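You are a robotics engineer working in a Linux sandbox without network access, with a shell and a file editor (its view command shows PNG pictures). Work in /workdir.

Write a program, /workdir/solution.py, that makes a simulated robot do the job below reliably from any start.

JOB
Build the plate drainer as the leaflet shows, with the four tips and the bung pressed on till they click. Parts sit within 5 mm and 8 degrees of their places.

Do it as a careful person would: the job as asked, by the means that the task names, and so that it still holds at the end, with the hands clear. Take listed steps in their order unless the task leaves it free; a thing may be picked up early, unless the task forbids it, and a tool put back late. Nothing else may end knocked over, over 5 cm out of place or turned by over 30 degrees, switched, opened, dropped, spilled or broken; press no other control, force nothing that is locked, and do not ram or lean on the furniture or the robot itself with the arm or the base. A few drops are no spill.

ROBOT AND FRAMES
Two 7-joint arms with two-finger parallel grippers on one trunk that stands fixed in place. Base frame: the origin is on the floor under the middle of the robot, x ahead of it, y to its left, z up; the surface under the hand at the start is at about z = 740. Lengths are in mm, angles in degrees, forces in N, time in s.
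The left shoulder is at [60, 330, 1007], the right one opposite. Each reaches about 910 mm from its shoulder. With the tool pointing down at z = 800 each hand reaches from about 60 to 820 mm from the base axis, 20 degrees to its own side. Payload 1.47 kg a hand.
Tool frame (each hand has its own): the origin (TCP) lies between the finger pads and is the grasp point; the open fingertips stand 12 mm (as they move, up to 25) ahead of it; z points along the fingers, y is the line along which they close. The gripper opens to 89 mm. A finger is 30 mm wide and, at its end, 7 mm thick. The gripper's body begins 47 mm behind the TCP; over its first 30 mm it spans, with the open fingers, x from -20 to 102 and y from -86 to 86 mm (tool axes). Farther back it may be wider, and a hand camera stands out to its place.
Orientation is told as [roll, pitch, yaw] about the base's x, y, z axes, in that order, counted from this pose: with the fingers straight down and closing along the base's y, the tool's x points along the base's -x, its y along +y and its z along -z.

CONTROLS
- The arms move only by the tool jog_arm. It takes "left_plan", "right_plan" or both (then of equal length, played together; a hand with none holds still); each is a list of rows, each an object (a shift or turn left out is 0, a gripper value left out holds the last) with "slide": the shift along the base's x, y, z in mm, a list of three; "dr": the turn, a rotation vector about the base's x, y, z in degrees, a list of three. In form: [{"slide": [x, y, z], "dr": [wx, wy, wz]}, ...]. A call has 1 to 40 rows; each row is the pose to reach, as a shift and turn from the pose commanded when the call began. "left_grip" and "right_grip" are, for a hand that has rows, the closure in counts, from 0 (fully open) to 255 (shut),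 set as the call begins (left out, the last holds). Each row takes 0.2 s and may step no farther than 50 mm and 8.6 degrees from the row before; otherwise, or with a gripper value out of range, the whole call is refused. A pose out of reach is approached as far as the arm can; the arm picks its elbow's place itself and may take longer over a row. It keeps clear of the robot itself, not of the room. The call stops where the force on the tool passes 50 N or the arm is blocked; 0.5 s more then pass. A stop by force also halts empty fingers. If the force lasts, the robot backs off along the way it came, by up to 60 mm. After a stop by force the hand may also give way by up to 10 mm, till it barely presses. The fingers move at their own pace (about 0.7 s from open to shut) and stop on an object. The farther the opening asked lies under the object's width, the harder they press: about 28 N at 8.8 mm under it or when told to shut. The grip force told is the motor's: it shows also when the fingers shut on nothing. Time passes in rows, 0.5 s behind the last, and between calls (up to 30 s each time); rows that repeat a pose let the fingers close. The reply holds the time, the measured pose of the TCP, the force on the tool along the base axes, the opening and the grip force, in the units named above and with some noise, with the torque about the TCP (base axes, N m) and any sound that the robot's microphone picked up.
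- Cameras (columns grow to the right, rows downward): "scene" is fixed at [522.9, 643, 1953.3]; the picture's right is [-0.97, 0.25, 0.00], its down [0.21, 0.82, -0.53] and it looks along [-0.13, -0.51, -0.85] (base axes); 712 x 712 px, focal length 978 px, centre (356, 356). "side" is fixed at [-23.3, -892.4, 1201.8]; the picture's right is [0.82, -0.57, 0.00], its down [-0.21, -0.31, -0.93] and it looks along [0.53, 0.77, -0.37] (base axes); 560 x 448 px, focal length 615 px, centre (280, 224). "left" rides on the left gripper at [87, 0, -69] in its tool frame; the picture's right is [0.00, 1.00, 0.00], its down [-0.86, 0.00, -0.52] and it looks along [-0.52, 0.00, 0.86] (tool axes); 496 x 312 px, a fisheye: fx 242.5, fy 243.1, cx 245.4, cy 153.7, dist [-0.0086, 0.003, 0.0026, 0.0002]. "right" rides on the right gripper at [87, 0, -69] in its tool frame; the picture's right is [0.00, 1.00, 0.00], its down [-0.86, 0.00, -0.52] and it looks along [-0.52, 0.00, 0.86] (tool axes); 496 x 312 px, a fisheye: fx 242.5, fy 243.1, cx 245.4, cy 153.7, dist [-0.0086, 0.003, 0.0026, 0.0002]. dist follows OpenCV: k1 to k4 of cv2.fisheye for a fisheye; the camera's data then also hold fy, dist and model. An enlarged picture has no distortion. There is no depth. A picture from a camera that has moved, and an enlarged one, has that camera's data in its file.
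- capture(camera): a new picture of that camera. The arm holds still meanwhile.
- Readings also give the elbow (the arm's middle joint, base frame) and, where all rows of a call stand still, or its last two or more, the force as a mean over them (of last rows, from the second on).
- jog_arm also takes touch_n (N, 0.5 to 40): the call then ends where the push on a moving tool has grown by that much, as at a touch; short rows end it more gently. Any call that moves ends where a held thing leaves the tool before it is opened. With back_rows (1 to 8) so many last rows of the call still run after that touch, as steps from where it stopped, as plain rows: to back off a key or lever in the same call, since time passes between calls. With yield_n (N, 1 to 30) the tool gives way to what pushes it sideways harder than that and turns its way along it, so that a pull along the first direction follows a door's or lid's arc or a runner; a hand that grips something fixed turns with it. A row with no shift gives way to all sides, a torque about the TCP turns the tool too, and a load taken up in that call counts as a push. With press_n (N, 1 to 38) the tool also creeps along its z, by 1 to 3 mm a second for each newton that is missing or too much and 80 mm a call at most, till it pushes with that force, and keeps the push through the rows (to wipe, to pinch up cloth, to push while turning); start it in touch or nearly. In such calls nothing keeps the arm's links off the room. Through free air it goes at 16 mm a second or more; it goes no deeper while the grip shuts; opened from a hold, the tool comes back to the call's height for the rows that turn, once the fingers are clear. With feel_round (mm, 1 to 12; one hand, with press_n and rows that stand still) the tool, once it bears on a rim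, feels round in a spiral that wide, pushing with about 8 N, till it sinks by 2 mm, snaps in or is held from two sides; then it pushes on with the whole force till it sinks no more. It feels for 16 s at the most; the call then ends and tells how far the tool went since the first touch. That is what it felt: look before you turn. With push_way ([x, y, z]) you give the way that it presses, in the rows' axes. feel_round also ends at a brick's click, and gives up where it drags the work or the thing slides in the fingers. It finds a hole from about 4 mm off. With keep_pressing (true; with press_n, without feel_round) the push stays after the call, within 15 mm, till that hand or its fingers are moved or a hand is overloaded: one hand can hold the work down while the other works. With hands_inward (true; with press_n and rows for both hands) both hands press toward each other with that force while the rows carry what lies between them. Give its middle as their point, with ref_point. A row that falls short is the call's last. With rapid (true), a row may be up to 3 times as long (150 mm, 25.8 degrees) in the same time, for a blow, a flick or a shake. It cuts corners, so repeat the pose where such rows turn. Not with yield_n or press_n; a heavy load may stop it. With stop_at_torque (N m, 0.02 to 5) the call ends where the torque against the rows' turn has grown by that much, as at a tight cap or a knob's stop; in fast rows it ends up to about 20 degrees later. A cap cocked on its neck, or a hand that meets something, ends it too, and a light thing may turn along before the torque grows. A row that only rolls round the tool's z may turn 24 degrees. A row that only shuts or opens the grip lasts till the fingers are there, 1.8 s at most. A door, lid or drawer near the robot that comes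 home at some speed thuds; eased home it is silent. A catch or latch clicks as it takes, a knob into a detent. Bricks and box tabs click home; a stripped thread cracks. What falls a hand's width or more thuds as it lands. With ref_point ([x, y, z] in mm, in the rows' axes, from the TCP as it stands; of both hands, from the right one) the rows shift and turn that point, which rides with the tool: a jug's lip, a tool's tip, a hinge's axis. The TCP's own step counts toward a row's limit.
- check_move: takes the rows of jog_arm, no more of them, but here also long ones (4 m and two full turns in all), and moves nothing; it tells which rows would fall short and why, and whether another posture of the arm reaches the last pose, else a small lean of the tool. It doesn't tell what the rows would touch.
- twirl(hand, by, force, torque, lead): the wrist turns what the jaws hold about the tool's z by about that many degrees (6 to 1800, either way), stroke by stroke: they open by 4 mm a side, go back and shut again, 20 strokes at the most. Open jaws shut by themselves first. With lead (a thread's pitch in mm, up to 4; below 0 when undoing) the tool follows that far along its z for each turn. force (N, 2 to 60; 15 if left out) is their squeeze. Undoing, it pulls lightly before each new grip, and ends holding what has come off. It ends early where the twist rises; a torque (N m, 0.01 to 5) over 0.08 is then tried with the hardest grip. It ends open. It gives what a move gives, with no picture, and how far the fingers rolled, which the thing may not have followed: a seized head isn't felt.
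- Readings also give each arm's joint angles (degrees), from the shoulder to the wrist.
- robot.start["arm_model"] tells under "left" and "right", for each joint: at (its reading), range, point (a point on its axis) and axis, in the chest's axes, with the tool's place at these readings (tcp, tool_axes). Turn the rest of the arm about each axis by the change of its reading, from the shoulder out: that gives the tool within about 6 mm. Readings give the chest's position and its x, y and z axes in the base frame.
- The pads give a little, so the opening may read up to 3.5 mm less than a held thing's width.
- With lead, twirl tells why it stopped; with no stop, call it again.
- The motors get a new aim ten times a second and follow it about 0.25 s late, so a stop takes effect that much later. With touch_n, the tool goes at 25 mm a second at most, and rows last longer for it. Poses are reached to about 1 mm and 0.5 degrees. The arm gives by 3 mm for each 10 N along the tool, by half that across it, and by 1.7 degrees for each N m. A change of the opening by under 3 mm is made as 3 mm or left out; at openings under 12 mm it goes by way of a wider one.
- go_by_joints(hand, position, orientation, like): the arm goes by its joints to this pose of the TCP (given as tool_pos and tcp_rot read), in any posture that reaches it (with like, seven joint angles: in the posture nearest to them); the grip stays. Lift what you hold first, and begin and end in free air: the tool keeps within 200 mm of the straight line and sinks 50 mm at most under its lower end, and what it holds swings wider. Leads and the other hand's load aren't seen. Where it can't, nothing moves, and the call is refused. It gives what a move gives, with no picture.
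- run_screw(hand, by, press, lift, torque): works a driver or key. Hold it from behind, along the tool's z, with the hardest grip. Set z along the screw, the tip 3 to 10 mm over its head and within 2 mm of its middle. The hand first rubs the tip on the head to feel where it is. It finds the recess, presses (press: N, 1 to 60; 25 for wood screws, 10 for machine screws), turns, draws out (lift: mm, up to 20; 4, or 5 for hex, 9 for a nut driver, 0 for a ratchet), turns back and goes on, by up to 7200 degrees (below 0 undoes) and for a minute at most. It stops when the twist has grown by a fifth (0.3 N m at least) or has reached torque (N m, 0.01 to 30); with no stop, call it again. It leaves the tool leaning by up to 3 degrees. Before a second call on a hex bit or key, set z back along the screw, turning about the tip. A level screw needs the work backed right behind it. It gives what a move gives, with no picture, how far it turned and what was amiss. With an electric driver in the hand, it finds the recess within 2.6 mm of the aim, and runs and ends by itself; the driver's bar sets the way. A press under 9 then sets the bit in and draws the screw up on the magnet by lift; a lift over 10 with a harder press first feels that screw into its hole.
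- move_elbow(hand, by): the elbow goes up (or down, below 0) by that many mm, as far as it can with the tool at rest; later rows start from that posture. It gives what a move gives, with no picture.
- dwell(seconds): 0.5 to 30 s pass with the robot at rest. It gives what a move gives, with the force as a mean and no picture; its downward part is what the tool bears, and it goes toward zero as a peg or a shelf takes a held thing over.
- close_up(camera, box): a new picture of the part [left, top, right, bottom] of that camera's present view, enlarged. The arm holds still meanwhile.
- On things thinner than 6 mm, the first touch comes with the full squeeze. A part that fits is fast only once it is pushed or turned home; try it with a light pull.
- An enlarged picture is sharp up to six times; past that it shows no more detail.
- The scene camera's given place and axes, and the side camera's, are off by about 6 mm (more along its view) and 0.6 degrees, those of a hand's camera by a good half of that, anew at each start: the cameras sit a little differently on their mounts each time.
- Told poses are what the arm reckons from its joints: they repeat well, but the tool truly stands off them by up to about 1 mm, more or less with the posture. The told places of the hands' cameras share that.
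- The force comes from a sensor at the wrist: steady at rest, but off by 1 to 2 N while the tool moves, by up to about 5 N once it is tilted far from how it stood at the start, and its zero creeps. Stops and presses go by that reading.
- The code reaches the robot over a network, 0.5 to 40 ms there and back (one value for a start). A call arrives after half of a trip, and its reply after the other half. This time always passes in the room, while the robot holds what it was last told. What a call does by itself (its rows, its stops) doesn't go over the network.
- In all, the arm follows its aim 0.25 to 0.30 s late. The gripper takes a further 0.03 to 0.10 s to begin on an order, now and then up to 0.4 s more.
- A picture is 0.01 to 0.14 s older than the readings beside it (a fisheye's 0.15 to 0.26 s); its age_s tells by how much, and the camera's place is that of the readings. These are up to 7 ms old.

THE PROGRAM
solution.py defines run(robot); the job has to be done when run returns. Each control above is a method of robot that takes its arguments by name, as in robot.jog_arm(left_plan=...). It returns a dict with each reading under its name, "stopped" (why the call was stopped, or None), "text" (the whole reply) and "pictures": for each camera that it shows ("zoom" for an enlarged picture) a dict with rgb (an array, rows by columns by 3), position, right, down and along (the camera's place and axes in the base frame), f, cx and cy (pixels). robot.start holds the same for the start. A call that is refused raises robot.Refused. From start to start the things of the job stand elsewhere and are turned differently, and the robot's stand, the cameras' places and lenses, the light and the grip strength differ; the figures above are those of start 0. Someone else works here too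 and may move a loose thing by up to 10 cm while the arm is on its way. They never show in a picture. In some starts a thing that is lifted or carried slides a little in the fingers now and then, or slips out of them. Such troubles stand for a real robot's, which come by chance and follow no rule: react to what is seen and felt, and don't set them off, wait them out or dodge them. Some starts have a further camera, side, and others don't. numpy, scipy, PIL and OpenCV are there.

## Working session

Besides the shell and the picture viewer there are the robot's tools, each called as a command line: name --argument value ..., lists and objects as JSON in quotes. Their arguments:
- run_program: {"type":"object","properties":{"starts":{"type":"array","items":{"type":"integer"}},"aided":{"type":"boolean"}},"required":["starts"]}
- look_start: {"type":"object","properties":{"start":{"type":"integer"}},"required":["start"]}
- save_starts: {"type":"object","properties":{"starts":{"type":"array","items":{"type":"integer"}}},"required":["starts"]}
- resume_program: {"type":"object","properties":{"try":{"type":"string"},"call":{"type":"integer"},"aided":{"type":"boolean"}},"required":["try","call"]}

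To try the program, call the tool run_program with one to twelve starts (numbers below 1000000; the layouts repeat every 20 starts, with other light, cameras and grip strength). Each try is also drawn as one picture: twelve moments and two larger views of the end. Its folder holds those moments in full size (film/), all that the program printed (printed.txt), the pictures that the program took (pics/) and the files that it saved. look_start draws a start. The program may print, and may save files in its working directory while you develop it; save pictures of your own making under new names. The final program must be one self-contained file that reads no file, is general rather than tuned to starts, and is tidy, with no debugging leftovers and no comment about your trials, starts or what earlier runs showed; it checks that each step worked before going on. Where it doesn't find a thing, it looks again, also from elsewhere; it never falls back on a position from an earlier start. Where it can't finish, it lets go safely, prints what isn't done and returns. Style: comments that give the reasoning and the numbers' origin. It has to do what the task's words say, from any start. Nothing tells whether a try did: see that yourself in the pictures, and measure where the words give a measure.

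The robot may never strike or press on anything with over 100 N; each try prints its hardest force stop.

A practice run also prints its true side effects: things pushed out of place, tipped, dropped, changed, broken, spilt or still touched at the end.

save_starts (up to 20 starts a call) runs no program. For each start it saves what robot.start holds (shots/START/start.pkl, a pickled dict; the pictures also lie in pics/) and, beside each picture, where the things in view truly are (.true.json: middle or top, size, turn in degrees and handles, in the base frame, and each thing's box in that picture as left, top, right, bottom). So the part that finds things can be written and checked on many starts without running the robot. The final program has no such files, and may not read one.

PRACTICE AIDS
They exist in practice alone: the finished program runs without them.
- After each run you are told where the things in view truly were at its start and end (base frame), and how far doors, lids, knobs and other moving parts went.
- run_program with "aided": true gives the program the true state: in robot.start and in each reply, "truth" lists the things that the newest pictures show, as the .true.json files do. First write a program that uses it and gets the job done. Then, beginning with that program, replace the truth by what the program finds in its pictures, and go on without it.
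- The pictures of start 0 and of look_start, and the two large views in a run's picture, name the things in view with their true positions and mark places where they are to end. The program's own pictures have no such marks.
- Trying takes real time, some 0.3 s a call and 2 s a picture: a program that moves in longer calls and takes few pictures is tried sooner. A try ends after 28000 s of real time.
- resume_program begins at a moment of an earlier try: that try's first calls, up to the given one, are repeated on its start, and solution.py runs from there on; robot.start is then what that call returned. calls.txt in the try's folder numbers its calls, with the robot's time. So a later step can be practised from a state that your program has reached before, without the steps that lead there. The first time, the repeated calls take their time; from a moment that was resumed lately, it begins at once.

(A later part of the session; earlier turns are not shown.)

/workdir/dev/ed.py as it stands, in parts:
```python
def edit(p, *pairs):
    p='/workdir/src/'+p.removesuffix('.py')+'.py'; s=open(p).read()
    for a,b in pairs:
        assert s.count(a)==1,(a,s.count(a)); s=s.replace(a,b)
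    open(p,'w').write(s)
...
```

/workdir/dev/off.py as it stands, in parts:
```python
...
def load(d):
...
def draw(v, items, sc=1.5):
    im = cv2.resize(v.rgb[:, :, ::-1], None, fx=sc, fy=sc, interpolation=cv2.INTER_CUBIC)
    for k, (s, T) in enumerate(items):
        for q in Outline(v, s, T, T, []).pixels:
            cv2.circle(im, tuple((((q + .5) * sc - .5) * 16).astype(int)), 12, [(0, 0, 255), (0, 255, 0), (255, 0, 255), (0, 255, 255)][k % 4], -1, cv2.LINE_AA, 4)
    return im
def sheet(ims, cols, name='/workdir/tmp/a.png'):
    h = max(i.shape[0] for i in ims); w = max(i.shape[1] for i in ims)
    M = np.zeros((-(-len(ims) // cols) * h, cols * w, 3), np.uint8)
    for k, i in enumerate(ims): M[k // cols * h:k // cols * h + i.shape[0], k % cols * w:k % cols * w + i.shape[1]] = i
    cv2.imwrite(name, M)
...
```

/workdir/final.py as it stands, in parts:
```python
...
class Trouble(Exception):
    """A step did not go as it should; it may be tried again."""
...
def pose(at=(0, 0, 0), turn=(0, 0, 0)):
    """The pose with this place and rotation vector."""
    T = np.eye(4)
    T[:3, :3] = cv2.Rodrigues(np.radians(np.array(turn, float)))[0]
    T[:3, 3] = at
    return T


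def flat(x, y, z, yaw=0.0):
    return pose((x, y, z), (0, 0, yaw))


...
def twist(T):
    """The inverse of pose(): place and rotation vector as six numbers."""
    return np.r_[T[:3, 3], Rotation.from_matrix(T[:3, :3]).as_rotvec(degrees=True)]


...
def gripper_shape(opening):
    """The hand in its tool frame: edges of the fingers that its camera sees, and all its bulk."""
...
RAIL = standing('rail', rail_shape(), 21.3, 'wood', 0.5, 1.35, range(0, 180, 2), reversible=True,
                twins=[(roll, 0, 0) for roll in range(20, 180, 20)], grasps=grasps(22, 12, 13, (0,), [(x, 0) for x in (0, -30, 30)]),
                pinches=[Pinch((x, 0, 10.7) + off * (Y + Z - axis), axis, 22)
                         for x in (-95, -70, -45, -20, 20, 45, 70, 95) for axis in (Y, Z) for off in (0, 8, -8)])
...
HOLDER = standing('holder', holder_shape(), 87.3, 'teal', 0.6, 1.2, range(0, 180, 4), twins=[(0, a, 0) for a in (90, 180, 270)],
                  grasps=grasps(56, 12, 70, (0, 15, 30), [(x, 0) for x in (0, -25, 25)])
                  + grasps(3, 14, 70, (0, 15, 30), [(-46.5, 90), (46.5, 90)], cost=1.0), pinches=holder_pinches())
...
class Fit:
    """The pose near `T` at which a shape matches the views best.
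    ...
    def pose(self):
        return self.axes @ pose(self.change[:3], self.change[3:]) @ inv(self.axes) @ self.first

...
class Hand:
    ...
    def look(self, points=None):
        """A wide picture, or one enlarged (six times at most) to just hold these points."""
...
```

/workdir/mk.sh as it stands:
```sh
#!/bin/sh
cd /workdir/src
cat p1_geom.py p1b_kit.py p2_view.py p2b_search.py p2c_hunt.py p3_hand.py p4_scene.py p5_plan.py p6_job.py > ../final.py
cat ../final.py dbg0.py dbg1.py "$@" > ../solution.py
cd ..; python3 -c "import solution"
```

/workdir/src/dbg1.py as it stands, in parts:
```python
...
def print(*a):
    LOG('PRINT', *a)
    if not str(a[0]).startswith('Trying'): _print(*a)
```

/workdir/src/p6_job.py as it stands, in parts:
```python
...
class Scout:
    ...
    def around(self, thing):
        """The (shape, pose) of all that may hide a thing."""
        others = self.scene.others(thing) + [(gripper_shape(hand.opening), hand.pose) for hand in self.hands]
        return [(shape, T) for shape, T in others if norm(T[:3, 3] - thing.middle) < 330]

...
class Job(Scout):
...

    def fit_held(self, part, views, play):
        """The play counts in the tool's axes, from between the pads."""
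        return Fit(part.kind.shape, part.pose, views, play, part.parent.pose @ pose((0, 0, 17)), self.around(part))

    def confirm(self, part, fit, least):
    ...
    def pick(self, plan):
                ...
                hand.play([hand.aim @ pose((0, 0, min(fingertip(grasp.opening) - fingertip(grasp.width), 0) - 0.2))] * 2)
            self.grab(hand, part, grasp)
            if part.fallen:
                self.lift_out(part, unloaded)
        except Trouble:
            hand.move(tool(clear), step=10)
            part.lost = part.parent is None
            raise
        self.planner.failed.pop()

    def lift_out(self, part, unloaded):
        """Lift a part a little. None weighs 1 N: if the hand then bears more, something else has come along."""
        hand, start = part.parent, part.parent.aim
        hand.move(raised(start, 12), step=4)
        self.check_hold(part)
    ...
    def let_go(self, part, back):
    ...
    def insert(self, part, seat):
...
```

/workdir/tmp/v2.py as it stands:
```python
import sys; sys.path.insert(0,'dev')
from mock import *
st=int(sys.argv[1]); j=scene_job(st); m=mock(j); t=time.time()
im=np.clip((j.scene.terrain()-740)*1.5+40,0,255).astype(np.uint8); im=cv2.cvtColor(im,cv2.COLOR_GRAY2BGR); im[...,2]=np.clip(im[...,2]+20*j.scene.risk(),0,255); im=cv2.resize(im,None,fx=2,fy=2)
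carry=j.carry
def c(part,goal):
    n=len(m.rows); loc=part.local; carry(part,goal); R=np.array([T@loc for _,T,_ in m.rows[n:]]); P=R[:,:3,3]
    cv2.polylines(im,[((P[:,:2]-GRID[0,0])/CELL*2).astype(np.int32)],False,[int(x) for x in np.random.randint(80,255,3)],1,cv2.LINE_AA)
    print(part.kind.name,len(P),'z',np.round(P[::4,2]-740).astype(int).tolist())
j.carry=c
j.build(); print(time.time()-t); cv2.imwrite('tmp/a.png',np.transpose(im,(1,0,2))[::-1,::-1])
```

View /workdir/tmp/a.png

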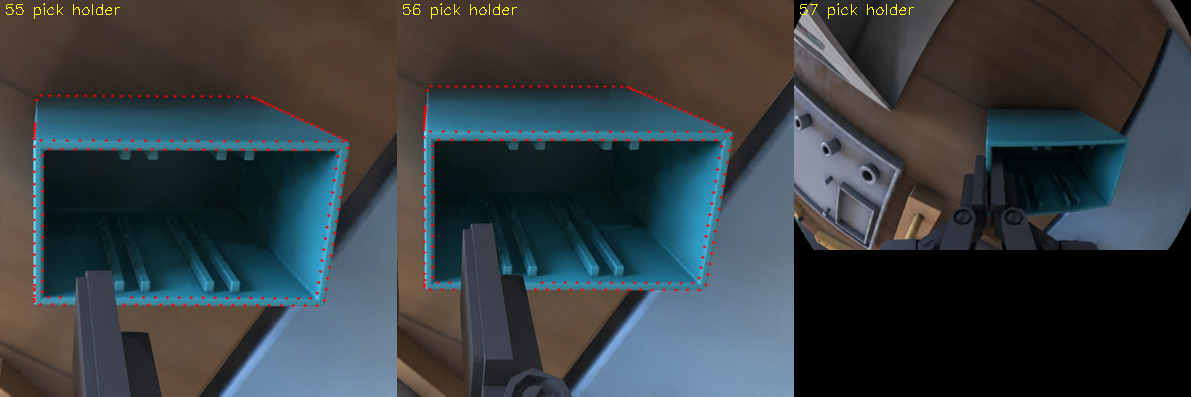

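```bash
cd /workdir; cat > tmp/edit.py <<'E'
import sys; sys.path.insert(0,'dev'); from ed import *
edit('p6_job',
("""    def fit_held(self, part, views, play):
        \"\"\"The play counts in the tool's axes, from between the pads.\"\"\"
        return Fit(part.kind.shape, part.pose, views, play, part.parent.pose @ pose((0, 0, 17)), self.around(part))
""","""    def fit_held(self, part, views, play, shift=0):
        \"\"\"The play counts in the tool's axes, from between the pads; `shift` goes along them.\"\"\"
        tool = part.parent.pose
        T = flat(*shift * tool[:2, 0], 0) @ part.pose
        return Fit(part.kind.shape, T, views, play, tool @ pose((0, 0, 17)), self.around(part))

    def check_grasp(self, part):
        \"\"\"A long part that was moved after the last look may be gripped all the same, and would sweep things away
        with its overhang. A rail's holes repeat, so ask not whether it fits here but whether it fits better elsewhere.\"\"\"
        views = [part.parent.look()]
        support = {x: self.fit_held(part, views, (4, 0.5, 1, 0.8, 0.8, 0.3), x).support for x in range(-90, 91, 15)}
        if max(support.values()) > support[0] + 0.05:
            self.let_go(part, 0)
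            raise Trouble(f'the {part.kind.name} had been moved')
"""),
("""            raise
        self.planner.failed.pop()

    def lift_out""","""            raise
        self.planner.failed.pop()
        if part.kind in (RAIL, HOLDER) and not part.fallen:
            self.check_grasp(part)

    def lift_out"""))
E
python3 tmp/edit.py; sed -n '/    def locate/,/^class Job/p' src/p6_job.py; grep -n 'fit base\|TROUBLE\|^==' runs/030_start2/log.txt | cut -c1-130 | head -30
cat > tmp/o2.py <<'E'
import sys; sys.path.insert(0,'/workdir/tmp'); from b1 import *
def test(k,T,w):
    others=[(gripper_shape(w.e['opening']), w.e['tool'])]; tool=w.e['tool']
    s={x:Fit(k.shape,flat(*x*tool[:2,0],0)@T,[w],(4,.5,1,.8,.8,.3),tool@pose((0,0,17)),others).support for x in range(-90,91,15)}
    return s[0], max(v for x,v in s.items() if x)-s[0]
for d in sorted(glob.glob('runs/030*')):
    H,V=load(d); S=pk(d,'snaps')[0]
    for name,h in H.items(): h.grey=S['grey'][name]; h.mount=[v for v in V[:S['view']] if v.hand is h][-1].e['mount']
    print(d, ' '.join('%s%d:%.2f%+.2f'%(e['kind'][0],e['s'],*test(KINDS[e['kind']],e['believed'],V[e['n']])) for e in pk(d,'off')))
for d in sorted(glob.glob('runs/02[48]*')):
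    H,V=load(d); S=pk(d,'snaps')[0]
    for name,h in H.items(): h.grey=S['grey'][name]; h.mount=[v for v in V[:S['view']] if v.hand is h][-1].e['mount']
    out=[]; seen=set()
    for f in pk(d,'fits'):
        if f['name'] in ('rail','holder') and V[f['views'][0]].tag=='insert '+f['name'] and V[f['views'][0]-1].tag.startswith('insert') and V[f['views'][0]-2].tag.startswith('pick') and f['views'][0] not in seen:
            seen.add(f['views'][0]); out.append('%s:%.2f%+.2f'%(f['name'][0],*test(KINDS[f['name']],f['T'],V[f['views'][0]-1])))
    print(d,*out)
E
python3 tmp/o2.py
```

```text
    def locate(self, part):
        """Find a part that fell or was moved, however it lies: near where it was, then ever farther from there.

        Wide pictures give guesses and enlarged ones test them. A part that is really there gets a support
        over 0.6 unless it is half hidden, the hoop's mirroring wire over 0.5; holes, shadows and rims get less.
        """
        kind, best, sure = part.kind, (0.0, None), 0.5 if part.kind is HOOP else 0.6
        places = np.array(list(itertools.product((300, 500, 700), range(-400, 401, 200))))
        places = sorted(places[read(widened(self.scene.safe, 70), places) > 0], key=lambda at: norm(at - part.middle[:2]))
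        for place, sides in [(part.middle[:2], 4), (part.middle[:2], 5), *((place, 4) for place in places)]:
            for score, T in self.guesses(part, place, self.circle(np.r_[place, TABLE + 20], sides))[:3]:
                close = self.close_looks(kind, T)
                for shift in (2.5, 1.5):
                    fit = fit_fallen(kind, T, close, self.scene, shift, kind.twins)
                    T = fit.pose
                foreign = read(self.scene.clutter, apply(T, kind.shape.middle))  # there it may well be a look-alike
                if self.scene.has_room_for(kind, T):
                    if fit.support > sure + 0.12 * foreign:
                        return self.note(part, T)
                    if not foreign:
                        best = max(best, (fit.support + score / 2, T), key=lambda pair: pair[0])
            if best[0] > 0.72 and sides == 5:
                break
        if best[0] <= 0.72:
            raise Hopeless(f'the {kind.name} is nowhere to be seen')
        return self.note(part, best[1])

    def guesses(self, part, place, views):
        """The (score, pose) at which the views may show a lost part, best first.

        It may well be where it was let go, or have dropped into a seat or back into its stand.
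        """
        if len(views) < 2:
            return []
        kind = part.kind
        likely = [part.pose, part.origin] + [seat.pose for seat in self.scene.open_seats() if seat.kind is kind and all(seat.hosts)]
        guesses = Volume(views, place, kind, self.scene).guesses(6) + [(0.4, T) for T in likely if norm(T[:2, 3] - place) < 150]
        fits = [(score, fit_fallen(kind, T, views, self.scene, 2.5)) for score, T in guesses if score > 0.22]
        return [(score, fit.pose) for score, fit in sorted(fits, key=lambda pair: -pair[0] - pair[1].support)
                if score + fit.support > 0.75 and self.scene.has_room_for(kind, fit.pose)]

    def note(self, part, T):
        """Where a lost part was found: it may have dropped right into a seat, or stand as it did."""
        part.lost = False
        T = raised(T, min(self.scene.sunk(part.kind.shape, T), 3))  # its height is what looks from above tell worst
        for seat in self.scene.open_seats():
            if seat.kind is part.kind and all(seat.hosts) and seat.holds(T):
                return seat.take(part)
        part.fallen = tilt_of(T) > 5 or abs(T[2, 3] - TABLE) > 2.5
        if part.kind.turns == 24 and tilt_of(T) % 175 > 5:  # any roll is as good: let a pinch's axis be level
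            T = frame(T[:3, 3], unit(np.cross(Z, T[:3, 2])), T[:3, 2])
        part.put(T, None)


# ---------------------------------------------------------------- the job

# Offsets for new tries at a hole; the narrowest, a divider's slot, leaves 0.8 mm a side.
NUDGES = [(0, 0), (0, 0), (0, 0.8), (0, -0.8), (1, 0), (-1, 0), (1, 1), (-1, -1), (1, -1), (-1, 1)]


class Job(Scout):
7:== survey  t=16
17:== calibrate  t=25
21:     fit base [4] sup 0.80 n 822 [-3.6, 1.0, 6.2, -0.1, -0.2, 0.0]
33:     fit base [8] sup 0.84 n 842 [-1.9, 1.3, 7.0, 0.0, 0.0, -0.0]
41:     fit base [5] sup 0.89 n 712 [-0.3, 0.5, 5.8, 0.0, -0.2, -0.1]
42:     fit base [6] sup 0.86 n 918 [-0.2, 0.8, 6.4, 0.1, -0.2, -0.1]
43:     fit base [7] sup 0.85 n 779 [-0.1, 1.7, 5.8, -0.2, 0.1, -0.2]
44:     fit base [9] sup 0.77 n 751 [8.9, -3.5, 6.5, -0.1, 0.1, 0.0]
45:     fit base [5] sup 0.89 n 712 [-0.1, -0.4, -0.4, 0.1, 0.0, -0.1]
46:     fit base [6] sup 0.86 n 942 [-0.2, 0.5, 0.3, 0.0, -0.1, 0.0]
47:     fit base [7] sup 0.85 n 779 [-0.7, 1.2, -0.3, -0.2, -0.0, -0.1]
48:     fit base [9] sup 0.77 n 762 [8.1, -3.2, 0.4, -0.0, -0.0, 0.1]
55:     fit base [13] sup 0.82 n 901 [1.6, 1.5, 6.8, -0.2, -0.3, 0.3]
67:     fit base [17] sup 0.85 n 843 [-1.6, 1.4, 5.7, -0.1, 0.1, 0.0]
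75:     fit base [14] sup 0.89 n 711 [-1.4, 1.3, 6.5, 0.1, -0.1, 0.0]
76:     fit base [15] sup 0.86 n 919 [-0.4, 1.1, 6.5, 0.1, -0.1, -0.0]
77:     fit base [16] sup 0.85 n 779 [-0.9, 2.1, 6.4, -0.2, 0.0, -0.1]
78:     fit base [18] sup 0.82 n 701 [-0.4, 1.3, 6.0, -0.0, 0.1, -0.0]
79:     fit base [14] sup 0.89 n 711 [-0.1, 0.1, 0.2, 0.1, 0.1, 0.1]
80:     fit base [15] sup 0.86 n 949 [0.2, -0.1, 0.1, 0.0, -0.1, -0.0]
81:     fit base [16] sup 0.85 n 779 [-0.3, 0.3, 0.1, -0.2, -0.0, -0.1]
82:     fit base [18] sup 0.82 n 724 [0.1, -0.3, -0.3, -0.0, 0.0, -0.0]
85:== calibrate  t=80
92:     fit base [22] sup 0.83 n 944 [-4.9, 0.3, 4.1, -0.4, -0.4, -0.3]
105:     fit base [26] sup 0.88 n 743 [3.1, 4.6, 6.1, 0.1, 0.1, 0.0]
113:     fit base [23] sup 0.90 n 704 [3.4, 4.2, 5.1, 0.1, 0.1, -0.1]
114:     fit base [24] sup 0.86 n 921 [1.4, 1.7, 6.5, -0.2, 0.0, -0.0]
115:     fit base [25] sup 0.85 n 783 [4.1, 0.1, 6.5, -0.3, -0.1, -0.1]
116:     fit base [27] sup 0.86 n 625 [3.4, 3.7, 5.7, -0.0, 0.1, -0.2]
117:     fit base [23] sup 0.90 n 704 [0.1, 0.1, -0.8, 0.0, 0.0, -0.0]
runs/030_start13 r0:0.93-0.00 r15:0.51+0.43 r30:0.77+0.15 r45:0.45+0.39 r60:0.63+0.26 r90:0.50+0.39 r-15:0.48+0.42 r-30:0.72+0.19 r-45:0.43+0.48 r-60:0.57+0.35 r-90:0.43+0.48 h0:0.83-0.09 h20:0.72-0.13 h35:0.55-0.01 h-20:0.69+0.10 h-35:0.53+0.17
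runs/030_start2 r0:0.96-0.00 r15:0.96+0.00 r30:0.87+0.09 r45:0.55+0.42 r60:0.76+0.20 r90:0.58+0.34 r-15:0.47+0.48 r-30:0.71+0.25 r-45:0.39+0.56 r-60:0.56+0.41 r-90:0.50+0.46 h0:0.92-0.00 h20:0.91-0.07 h35:0.62-0.02 h-20:0.75+0.08 h-35:0.60+0.16
runs/030_start36 r0:0.14+0.01 r15:0.16+0.00 r30:0.15+0.03 r45:0.15+0.04 r60:0.14+0.09 r90:0.10-0.00 r-15:0.15+0.07 r-30:0.13+0.24 r-45:0.10+0.24 r-60:0.03+0.06 r-90:0.08+0.01 h0:0.86-0.02 h20:0.55+0.31 h35:0.25+0.34 h-20:0.56+0.35 h-35:0.44+0.35
runs/024_start20 r:0.94-0.03 r:0.93-0.01 h:0.51-0.00
runs/024_start22 r:0.13+0.01 r:0.47-0.06 h:0.32+0.08
runs/024_start25 r:0.94+0.00 r:0.11+0.00 h:0.30+0.04
runs/024_start26 r:0.88-0.09 r:0.87+0.01 h:0.67+0.02
runs/024_start27 r:0.81-0.05 r:0.84+0.00 h:0.66+0.00
runs/024_start28 r:0.93-0.10 r:0.90-0.10 h:0.73+0.00
runs/024_start29 r:0.90-0.03 r:0.49+0.15 h:0.62-0.06
runs/024_start30 r:0.93-0.02 r:0.89-0.18 h:0.53+0.12
runs/024_start31 r:0.88-0.01 r:0.09+0.24 h:0.73-0.00
runs/024_start44 r:0.93-0.03 r:0.79-0.17 h:0.45-0.00
runs/024_start51 r:0.49-0.11 r:0.76-0.21 h:0.43-0.04
runs/024_start64 r:0.90-0.09 r:0.90-0.11 h:0.74-0.31
runs/028_start103 r:0.92-0.08 r:0.92-0.00 h:0.78-0.16
runs/028_start3 r:0.94-0.00 r:0.85+0.00 h:0.70+0.00
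runs/028_start33 r:0.95-0.00 r:0.13-0.02 h:0.49+0.03
runs/028_start34 r:0.94-0.00 r:0.89-0.00 h:0.74-0.15
runs/028_start35 r:0.68+0.03 r:0.79-0.09 h:0.69+0.01
runs/028_start36 r:0.53+0.39 r:0.94-0.00 r:0.50+0.20 h:0.79-0.00
runs/028_start37 r:0.92-0.00 r:0.95-0.00 h:0.78+0.00
runs/028_start38 r:0.95-0.00 r:0.28+0.59 h:0.46+0.07
runs/028_start39 r:0.90-0.11 r:0.90-0.18 h:0.69+0.01
runs/028_start41 r:0.91+0.00 r:0.94-0.00 h:0.77-0.24
runs/028_start52 r:0.42-0.00 r:0.93-0.00 h:0.52+0.04
runs/028_start53 r:0.94-0.00 r:0.85-0.13 h:0.72+0.02
```

```bash
cd /workdir; cat > tmp/o3.py <<'E'
import sys; sys.path.insert(0,'/workdir/tmp'); from b1 import *
ims=[]
for d,name,idx in [('028_start38','rail',1),('024_start31','rail',1),('028_start52','rail',0),('024_start22','holder',0),('024_start30','holder',0),('028_start38','holder',0)]:
    d='runs/'+d
    H,V=load(d); S=pk(d,'snaps')[0]
    for n,h in H.items(): h.grey=S['grey'][n]; h.mount=[v for v in V[:S['view']] if v.hand is h][-1].e['mount']
    L=[];seen=set()
    for f in pk(d,'fits'):
        if f['name']==name and V[f['views'][0]].tag=='insert '+f['name'] and V[f['views'][0]-1].tag.startswith('insert') and V[f['views'][0]-2].tag.startswith('pick') and f['views'][0] not in seen:
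            seen.add(f['views'][0]); L.append(f)
    f=L[idx]; w=V[f['views'][0]-1]; print(d,f['views'],f['support'],w.hand.name, np.round(twist(inv(w.e['mount'])@w.hand.mount),1))
    ims.append(draw(w,[(KINDS[name].shape,f['T']),(KINDS[name].shape,f['out'])],0.9))
sheet(ims,3)
E
python3 tmp/o3.py
```

```text
runs/028_start38 [39, 40] 0.9593769124699673 right [ 4.4  1.6  3.6 -0.4 -0.3  0.2]
runs/024_start31 [31, 32] 0.9263027483589478 left [-4.3 -2.2 -0.1 -0.4  0.   0.1]
runs/028_start52 [28, 29] 0.9127086051434697 right [-2.8  0.4  4.2  0.2 -0.3 -0.2]
runs/024_start22 [129, 130] 0.8343966808508466 right [-4.4  2.2  0.7 -0.1 -0.3 -0. ]
runs/024_start30 [135, 136] 0.8484434538934528 right [-3.4  0.7 -0.4 -0.3 -0.1  0.3]
runs/028_start38 [130, 131] 0.900267772321874 right [ 4.4  1.6  3.6 -0.4 -0.3  0.2]
```

View /workdir/tmp/a.png

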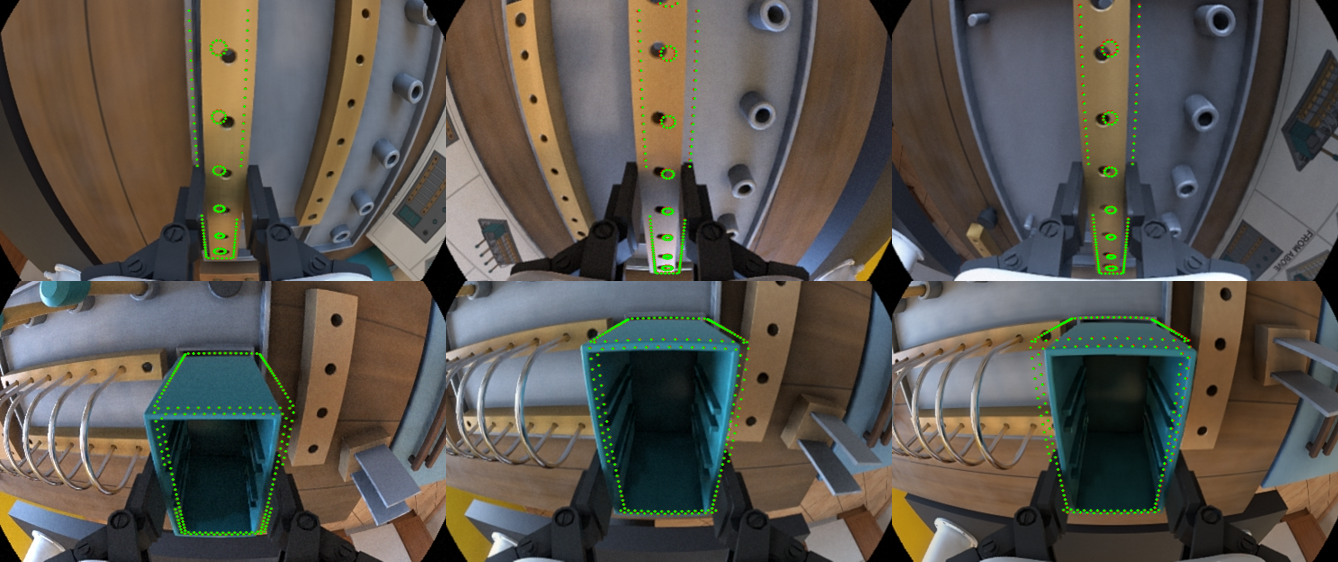

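```bash
cd /workdir; sed -i "s/h.mount=\[v for v in V\[:S\['view'\]\] if v.hand is h\]\[-1\].e\['mount'\]/h.mount=[v for v in V if v.hand is h][-1].e['mount']/" tmp/o2.py; python3 tmp/o2.py | cut -c1-260; grep -n 'TROUBLE\|^==\|PRINT' runs/030_start2/log.txt | cut -c1-130 | head -12; sed -n '/    def calibrate/,/    def find_missing/p' src/p6_job.py
```

```text
runs/030_start13 r0:0.93-0.00 r15:0.51+0.43 r30:0.77+0.15 r45:0.45+0.39 r60:0.63+0.26 r90:0.50+0.39 r-15:0.48+0.42 r-30:0.72+0.19 r-45:0.43+0.48 r-60:0.57+0.35 r-90:0.43+0.48 h0:0.82+0.00 h20:0.85-0.13 h35:0.65-0.12 h-20:0.71+0.05 h-35:0.57+0.04
runs/030_start2 r0:0.96-0.00 r15:0.96+0.00 r30:0.87+0.09 r45:0.55+0.42 r60:0.76+0.20 r90:0.58+0.34 r-15:0.47+0.48 r-30:0.71+0.25 r-45:0.39+0.56 r-60:0.56+0.41 r-90:0.50+0.46 h0:0.92-0.00 h20:0.91-0.07 h35:0.62-0.02 h-20:0.75+0.08 h-35:0.60+0.16
runs/030_start36 r0:0.08+0.01 r15:0.08+0.01 r30:0.09+0.01 r45:0.10+0.05 r60:0.10+0.07 r90:0.08+0.20 r-15:0.06+0.04 r-30:0.05+0.06 r-45:0.04+0.06 r-60:0.04+0.04 r-90:0.04+0.05 h0:0.86-0.02 h20:0.55+0.31 h35:0.25+0.34 h-20:0.56+0.35 h-35:0.44+0.35
runs/024_start20 r:0.94-0.01 r:0.95-0.00 h:0.72+0.00
runs/024_start22 r:0.88+0.00 r:0.94-0.00 h:0.76+0.00
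runs/024_start25 r:0.94-0.00 r:0.88-0.00 h:0.73+0.01
runs/024_start26 r:0.94+0.00 r:0.91-0.00 h:0.78+0.00
runs/024_start27 r:0.86-0.00 r:0.88-0.00 h:0.70+0.00
runs/024_start28 r:0.93-0.00 r:0.90-0.00 h:0.75+0.00
runs/024_start29 r:0.92+0.00 r:0.94-0.00 h:0.81-0.30
runs/024_start30 r:0.94-0.00 r:0.90+0.00 h:0.81-0.25
runs/024_start31 r:0.90-0.07 r:0.90-0.00 h:0.75+0.00
runs/024_start44 r:0.93-0.00 r:0.91+0.00 h:0.73+0.00
runs/024_start51 r:0.81-0.00 r:0.93-0.00 h:0.75+0.00
runs/024_start64 r:0.92-0.00 r:0.91-0.00 h:0.75-0.00
runs/028_start103 r:0.92-0.00 r:0.92-0.00 h:0.78-0.16
runs/028_start3 r:0.94-0.00 r:0.85+0.00 h:0.70+0.00
runs/028_start33 r:0.95-0.00 r:0.91-0.00 h:0.87-0.01
runs/028_start34 r:0.94-0.00 r:0.90-0.00 h:0.77-0.01
runs/028_start35 r:0.87-0.01 r:0.90-0.00 h:0.76+0.00
runs/028_start36 r:0.53+0.39 r:0.94-0.00 r:0.92-0.00 h:0.79-0.00
runs/028_start37 r:0.92-0.00 r:0.95-0.00 h:0.78+0.00
runs/028_start38 r:0.95-0.00 r:0.91-0.00 h:0.79-0.01
runs/028_start39 r:0.94-0.00 r:0.94-0.00 h:0.69+0.01
runs/028_start41 r:0.94-0.00 r:0.94-0.00 h:0.80+0.00
runs/028_start52 r:0.86-0.00 r:0.93-0.00 h:0.71+0.01
runs/028_start53 r:0.94-0.00 r:0.91-0.00 h:0.80+0.00
7:== survey  t=16
17:== calibrate  t=25
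85:== calibrate  t=80
161:== survey  t=199
206:== plan rail t=263
209:== pick rail t=263
287:!! TROUBLE in pick done
289:== plan holder t=333
292:== pick holder t=333
334:!! TROUBLE in pick done
336:PRINT The plate drainer is built.
    def calibrate(self, hand):
        """Look at the base from three sides and at the fingers against its plain floor."""
        self.take_turn(hand)
        told = hand.mount
        for _ in range(4):
            hand.mount = told
            base, overview = self.find_base(hand)
            sides = [tool_pose(base[:3, 3] + (0, 0, 165), yaw_of(base) + turn) for turn in (0, 180, 90, 270)]
            lengthways = min(sides[:2], key=lambda T: abs(hand.roll(T))) @ pose((30, 0, 0))
            sights = []
            for T in sorted(sorted(sides, key=lambda T: abs(hand.roll(T)))[:3], key=hand.roll) + [lengthways]:
                self.fly(hand, hand.within_reach(T), opening=89)
                sights.append([hand.look()])
            if Fit(BASE.shape, base, sights[-1], (4, 4, 4, 0.6, 0.6, 1)).support < 0.6:
                continue
            hand.travel(raised(hand.aim, -65))
            sights[-1], fingers = [hand.look()], []
            for opening in (89, 37):
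                hand.grip(opening)
                edges = gripper_shape(hand.opening).edges[:, :3]
                parts = [edges] if opening < 50 else [edges[edges[:, 1] > 0], edges[edges[:, 1] < 0]]
                fingers.append([hand.look(apply(hand.pose, part)) for part in parts])
            base, _ = calibrate(hand, base, sights, [])
            base, agreed = calibrate(hand, base, sights, fingers)
            if agreed:
                floor = overview.project(apply(base, [(x, y, FLOOR) for x in range(-110, 50, 20) for y in range(-60, 30, 20)]))
                floor = floor[overview.inside(floor)].astype(int)
                hand.grey = np.median(overview.rgb[floor[:, 1], floor[:, 0]], axis=0) + 4
                return base, overview
        raise Trouble(f'the {hand.name} camera could not be calibrated on the base')

    def take_stock(self):
        views = [View(hand, hand.lens) for hand in self.hands]
        for hand in self.hands:
            self.refresh(hand)
        views += self.survey(SURVEY)
        for hand in self.hands[::-1]:
            base, overview = self.calibrate(hand)
            views.append(overview)
        self.base = Thing(BASE, base)
        self.scene.things, self.scene.steps = [self.base], leaflet_steps(self.base)
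        self.find_missing(views)
        for seats in self.scene.steps:  # fill each row from its far end, so that no part has to pass those that are in
            parts = self.scene.loose(seats[0].kind)
            if parts and seats[0].kind in (HOOP, PRONG, RAIL):
                source = apply(inv(base), parts[0].middle)
                seats.sort(key=lambda seat: -norm(seat.locals[0][:2, 3] - source[:2]))

    def find_missing(self, views):
```

```bash
cd /workdir; cat > tmp/edit.py <<'E'
import sys; sys.path.insert(0,'dev'); from ed import *
edit('p6_job',
("""        support = {x: self.fit_held(part, views, (4, 0.5, 1, 0.8, 0.8, 0.3), x).support for x in range(-90, 91, 15)}
        if max(support.values()) > support[0] + 0.05:
""","""        fits = {x: self.fit_held(part, views, (4, 0.5, 1, 0.8, 0.8, 0.3), x) for x in range(-90, 91, 15)}
        best = max(fits.values(), key=lambda fit: fit.support)
        # A shift by one hole costs a tenth of the support. Shifts under 20 mm are measured over the seat.
        if best.support > fits[0].support + 0.05 and norm((best.pose - part.pose)[:3, 3]) > 20:
"""))
E
python3 tmp/edit.py; ./mk.sh; timeout 550 python3 tmp/v2.py 2 2>&1 | tail -5
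```

```text
tip 36 z [10, 38, 14, 41, 43, 47, 53, 104, 137]
holder 23 z [8, 15, 40, 40, 40, 35]
divider 33 z [15, 37, 38, 40, 40, 109, 109, 109, 110]
divider 33 z [15, 38, 40, 40, 40, 73, 109, 109, 110]
12.1346435546875
```

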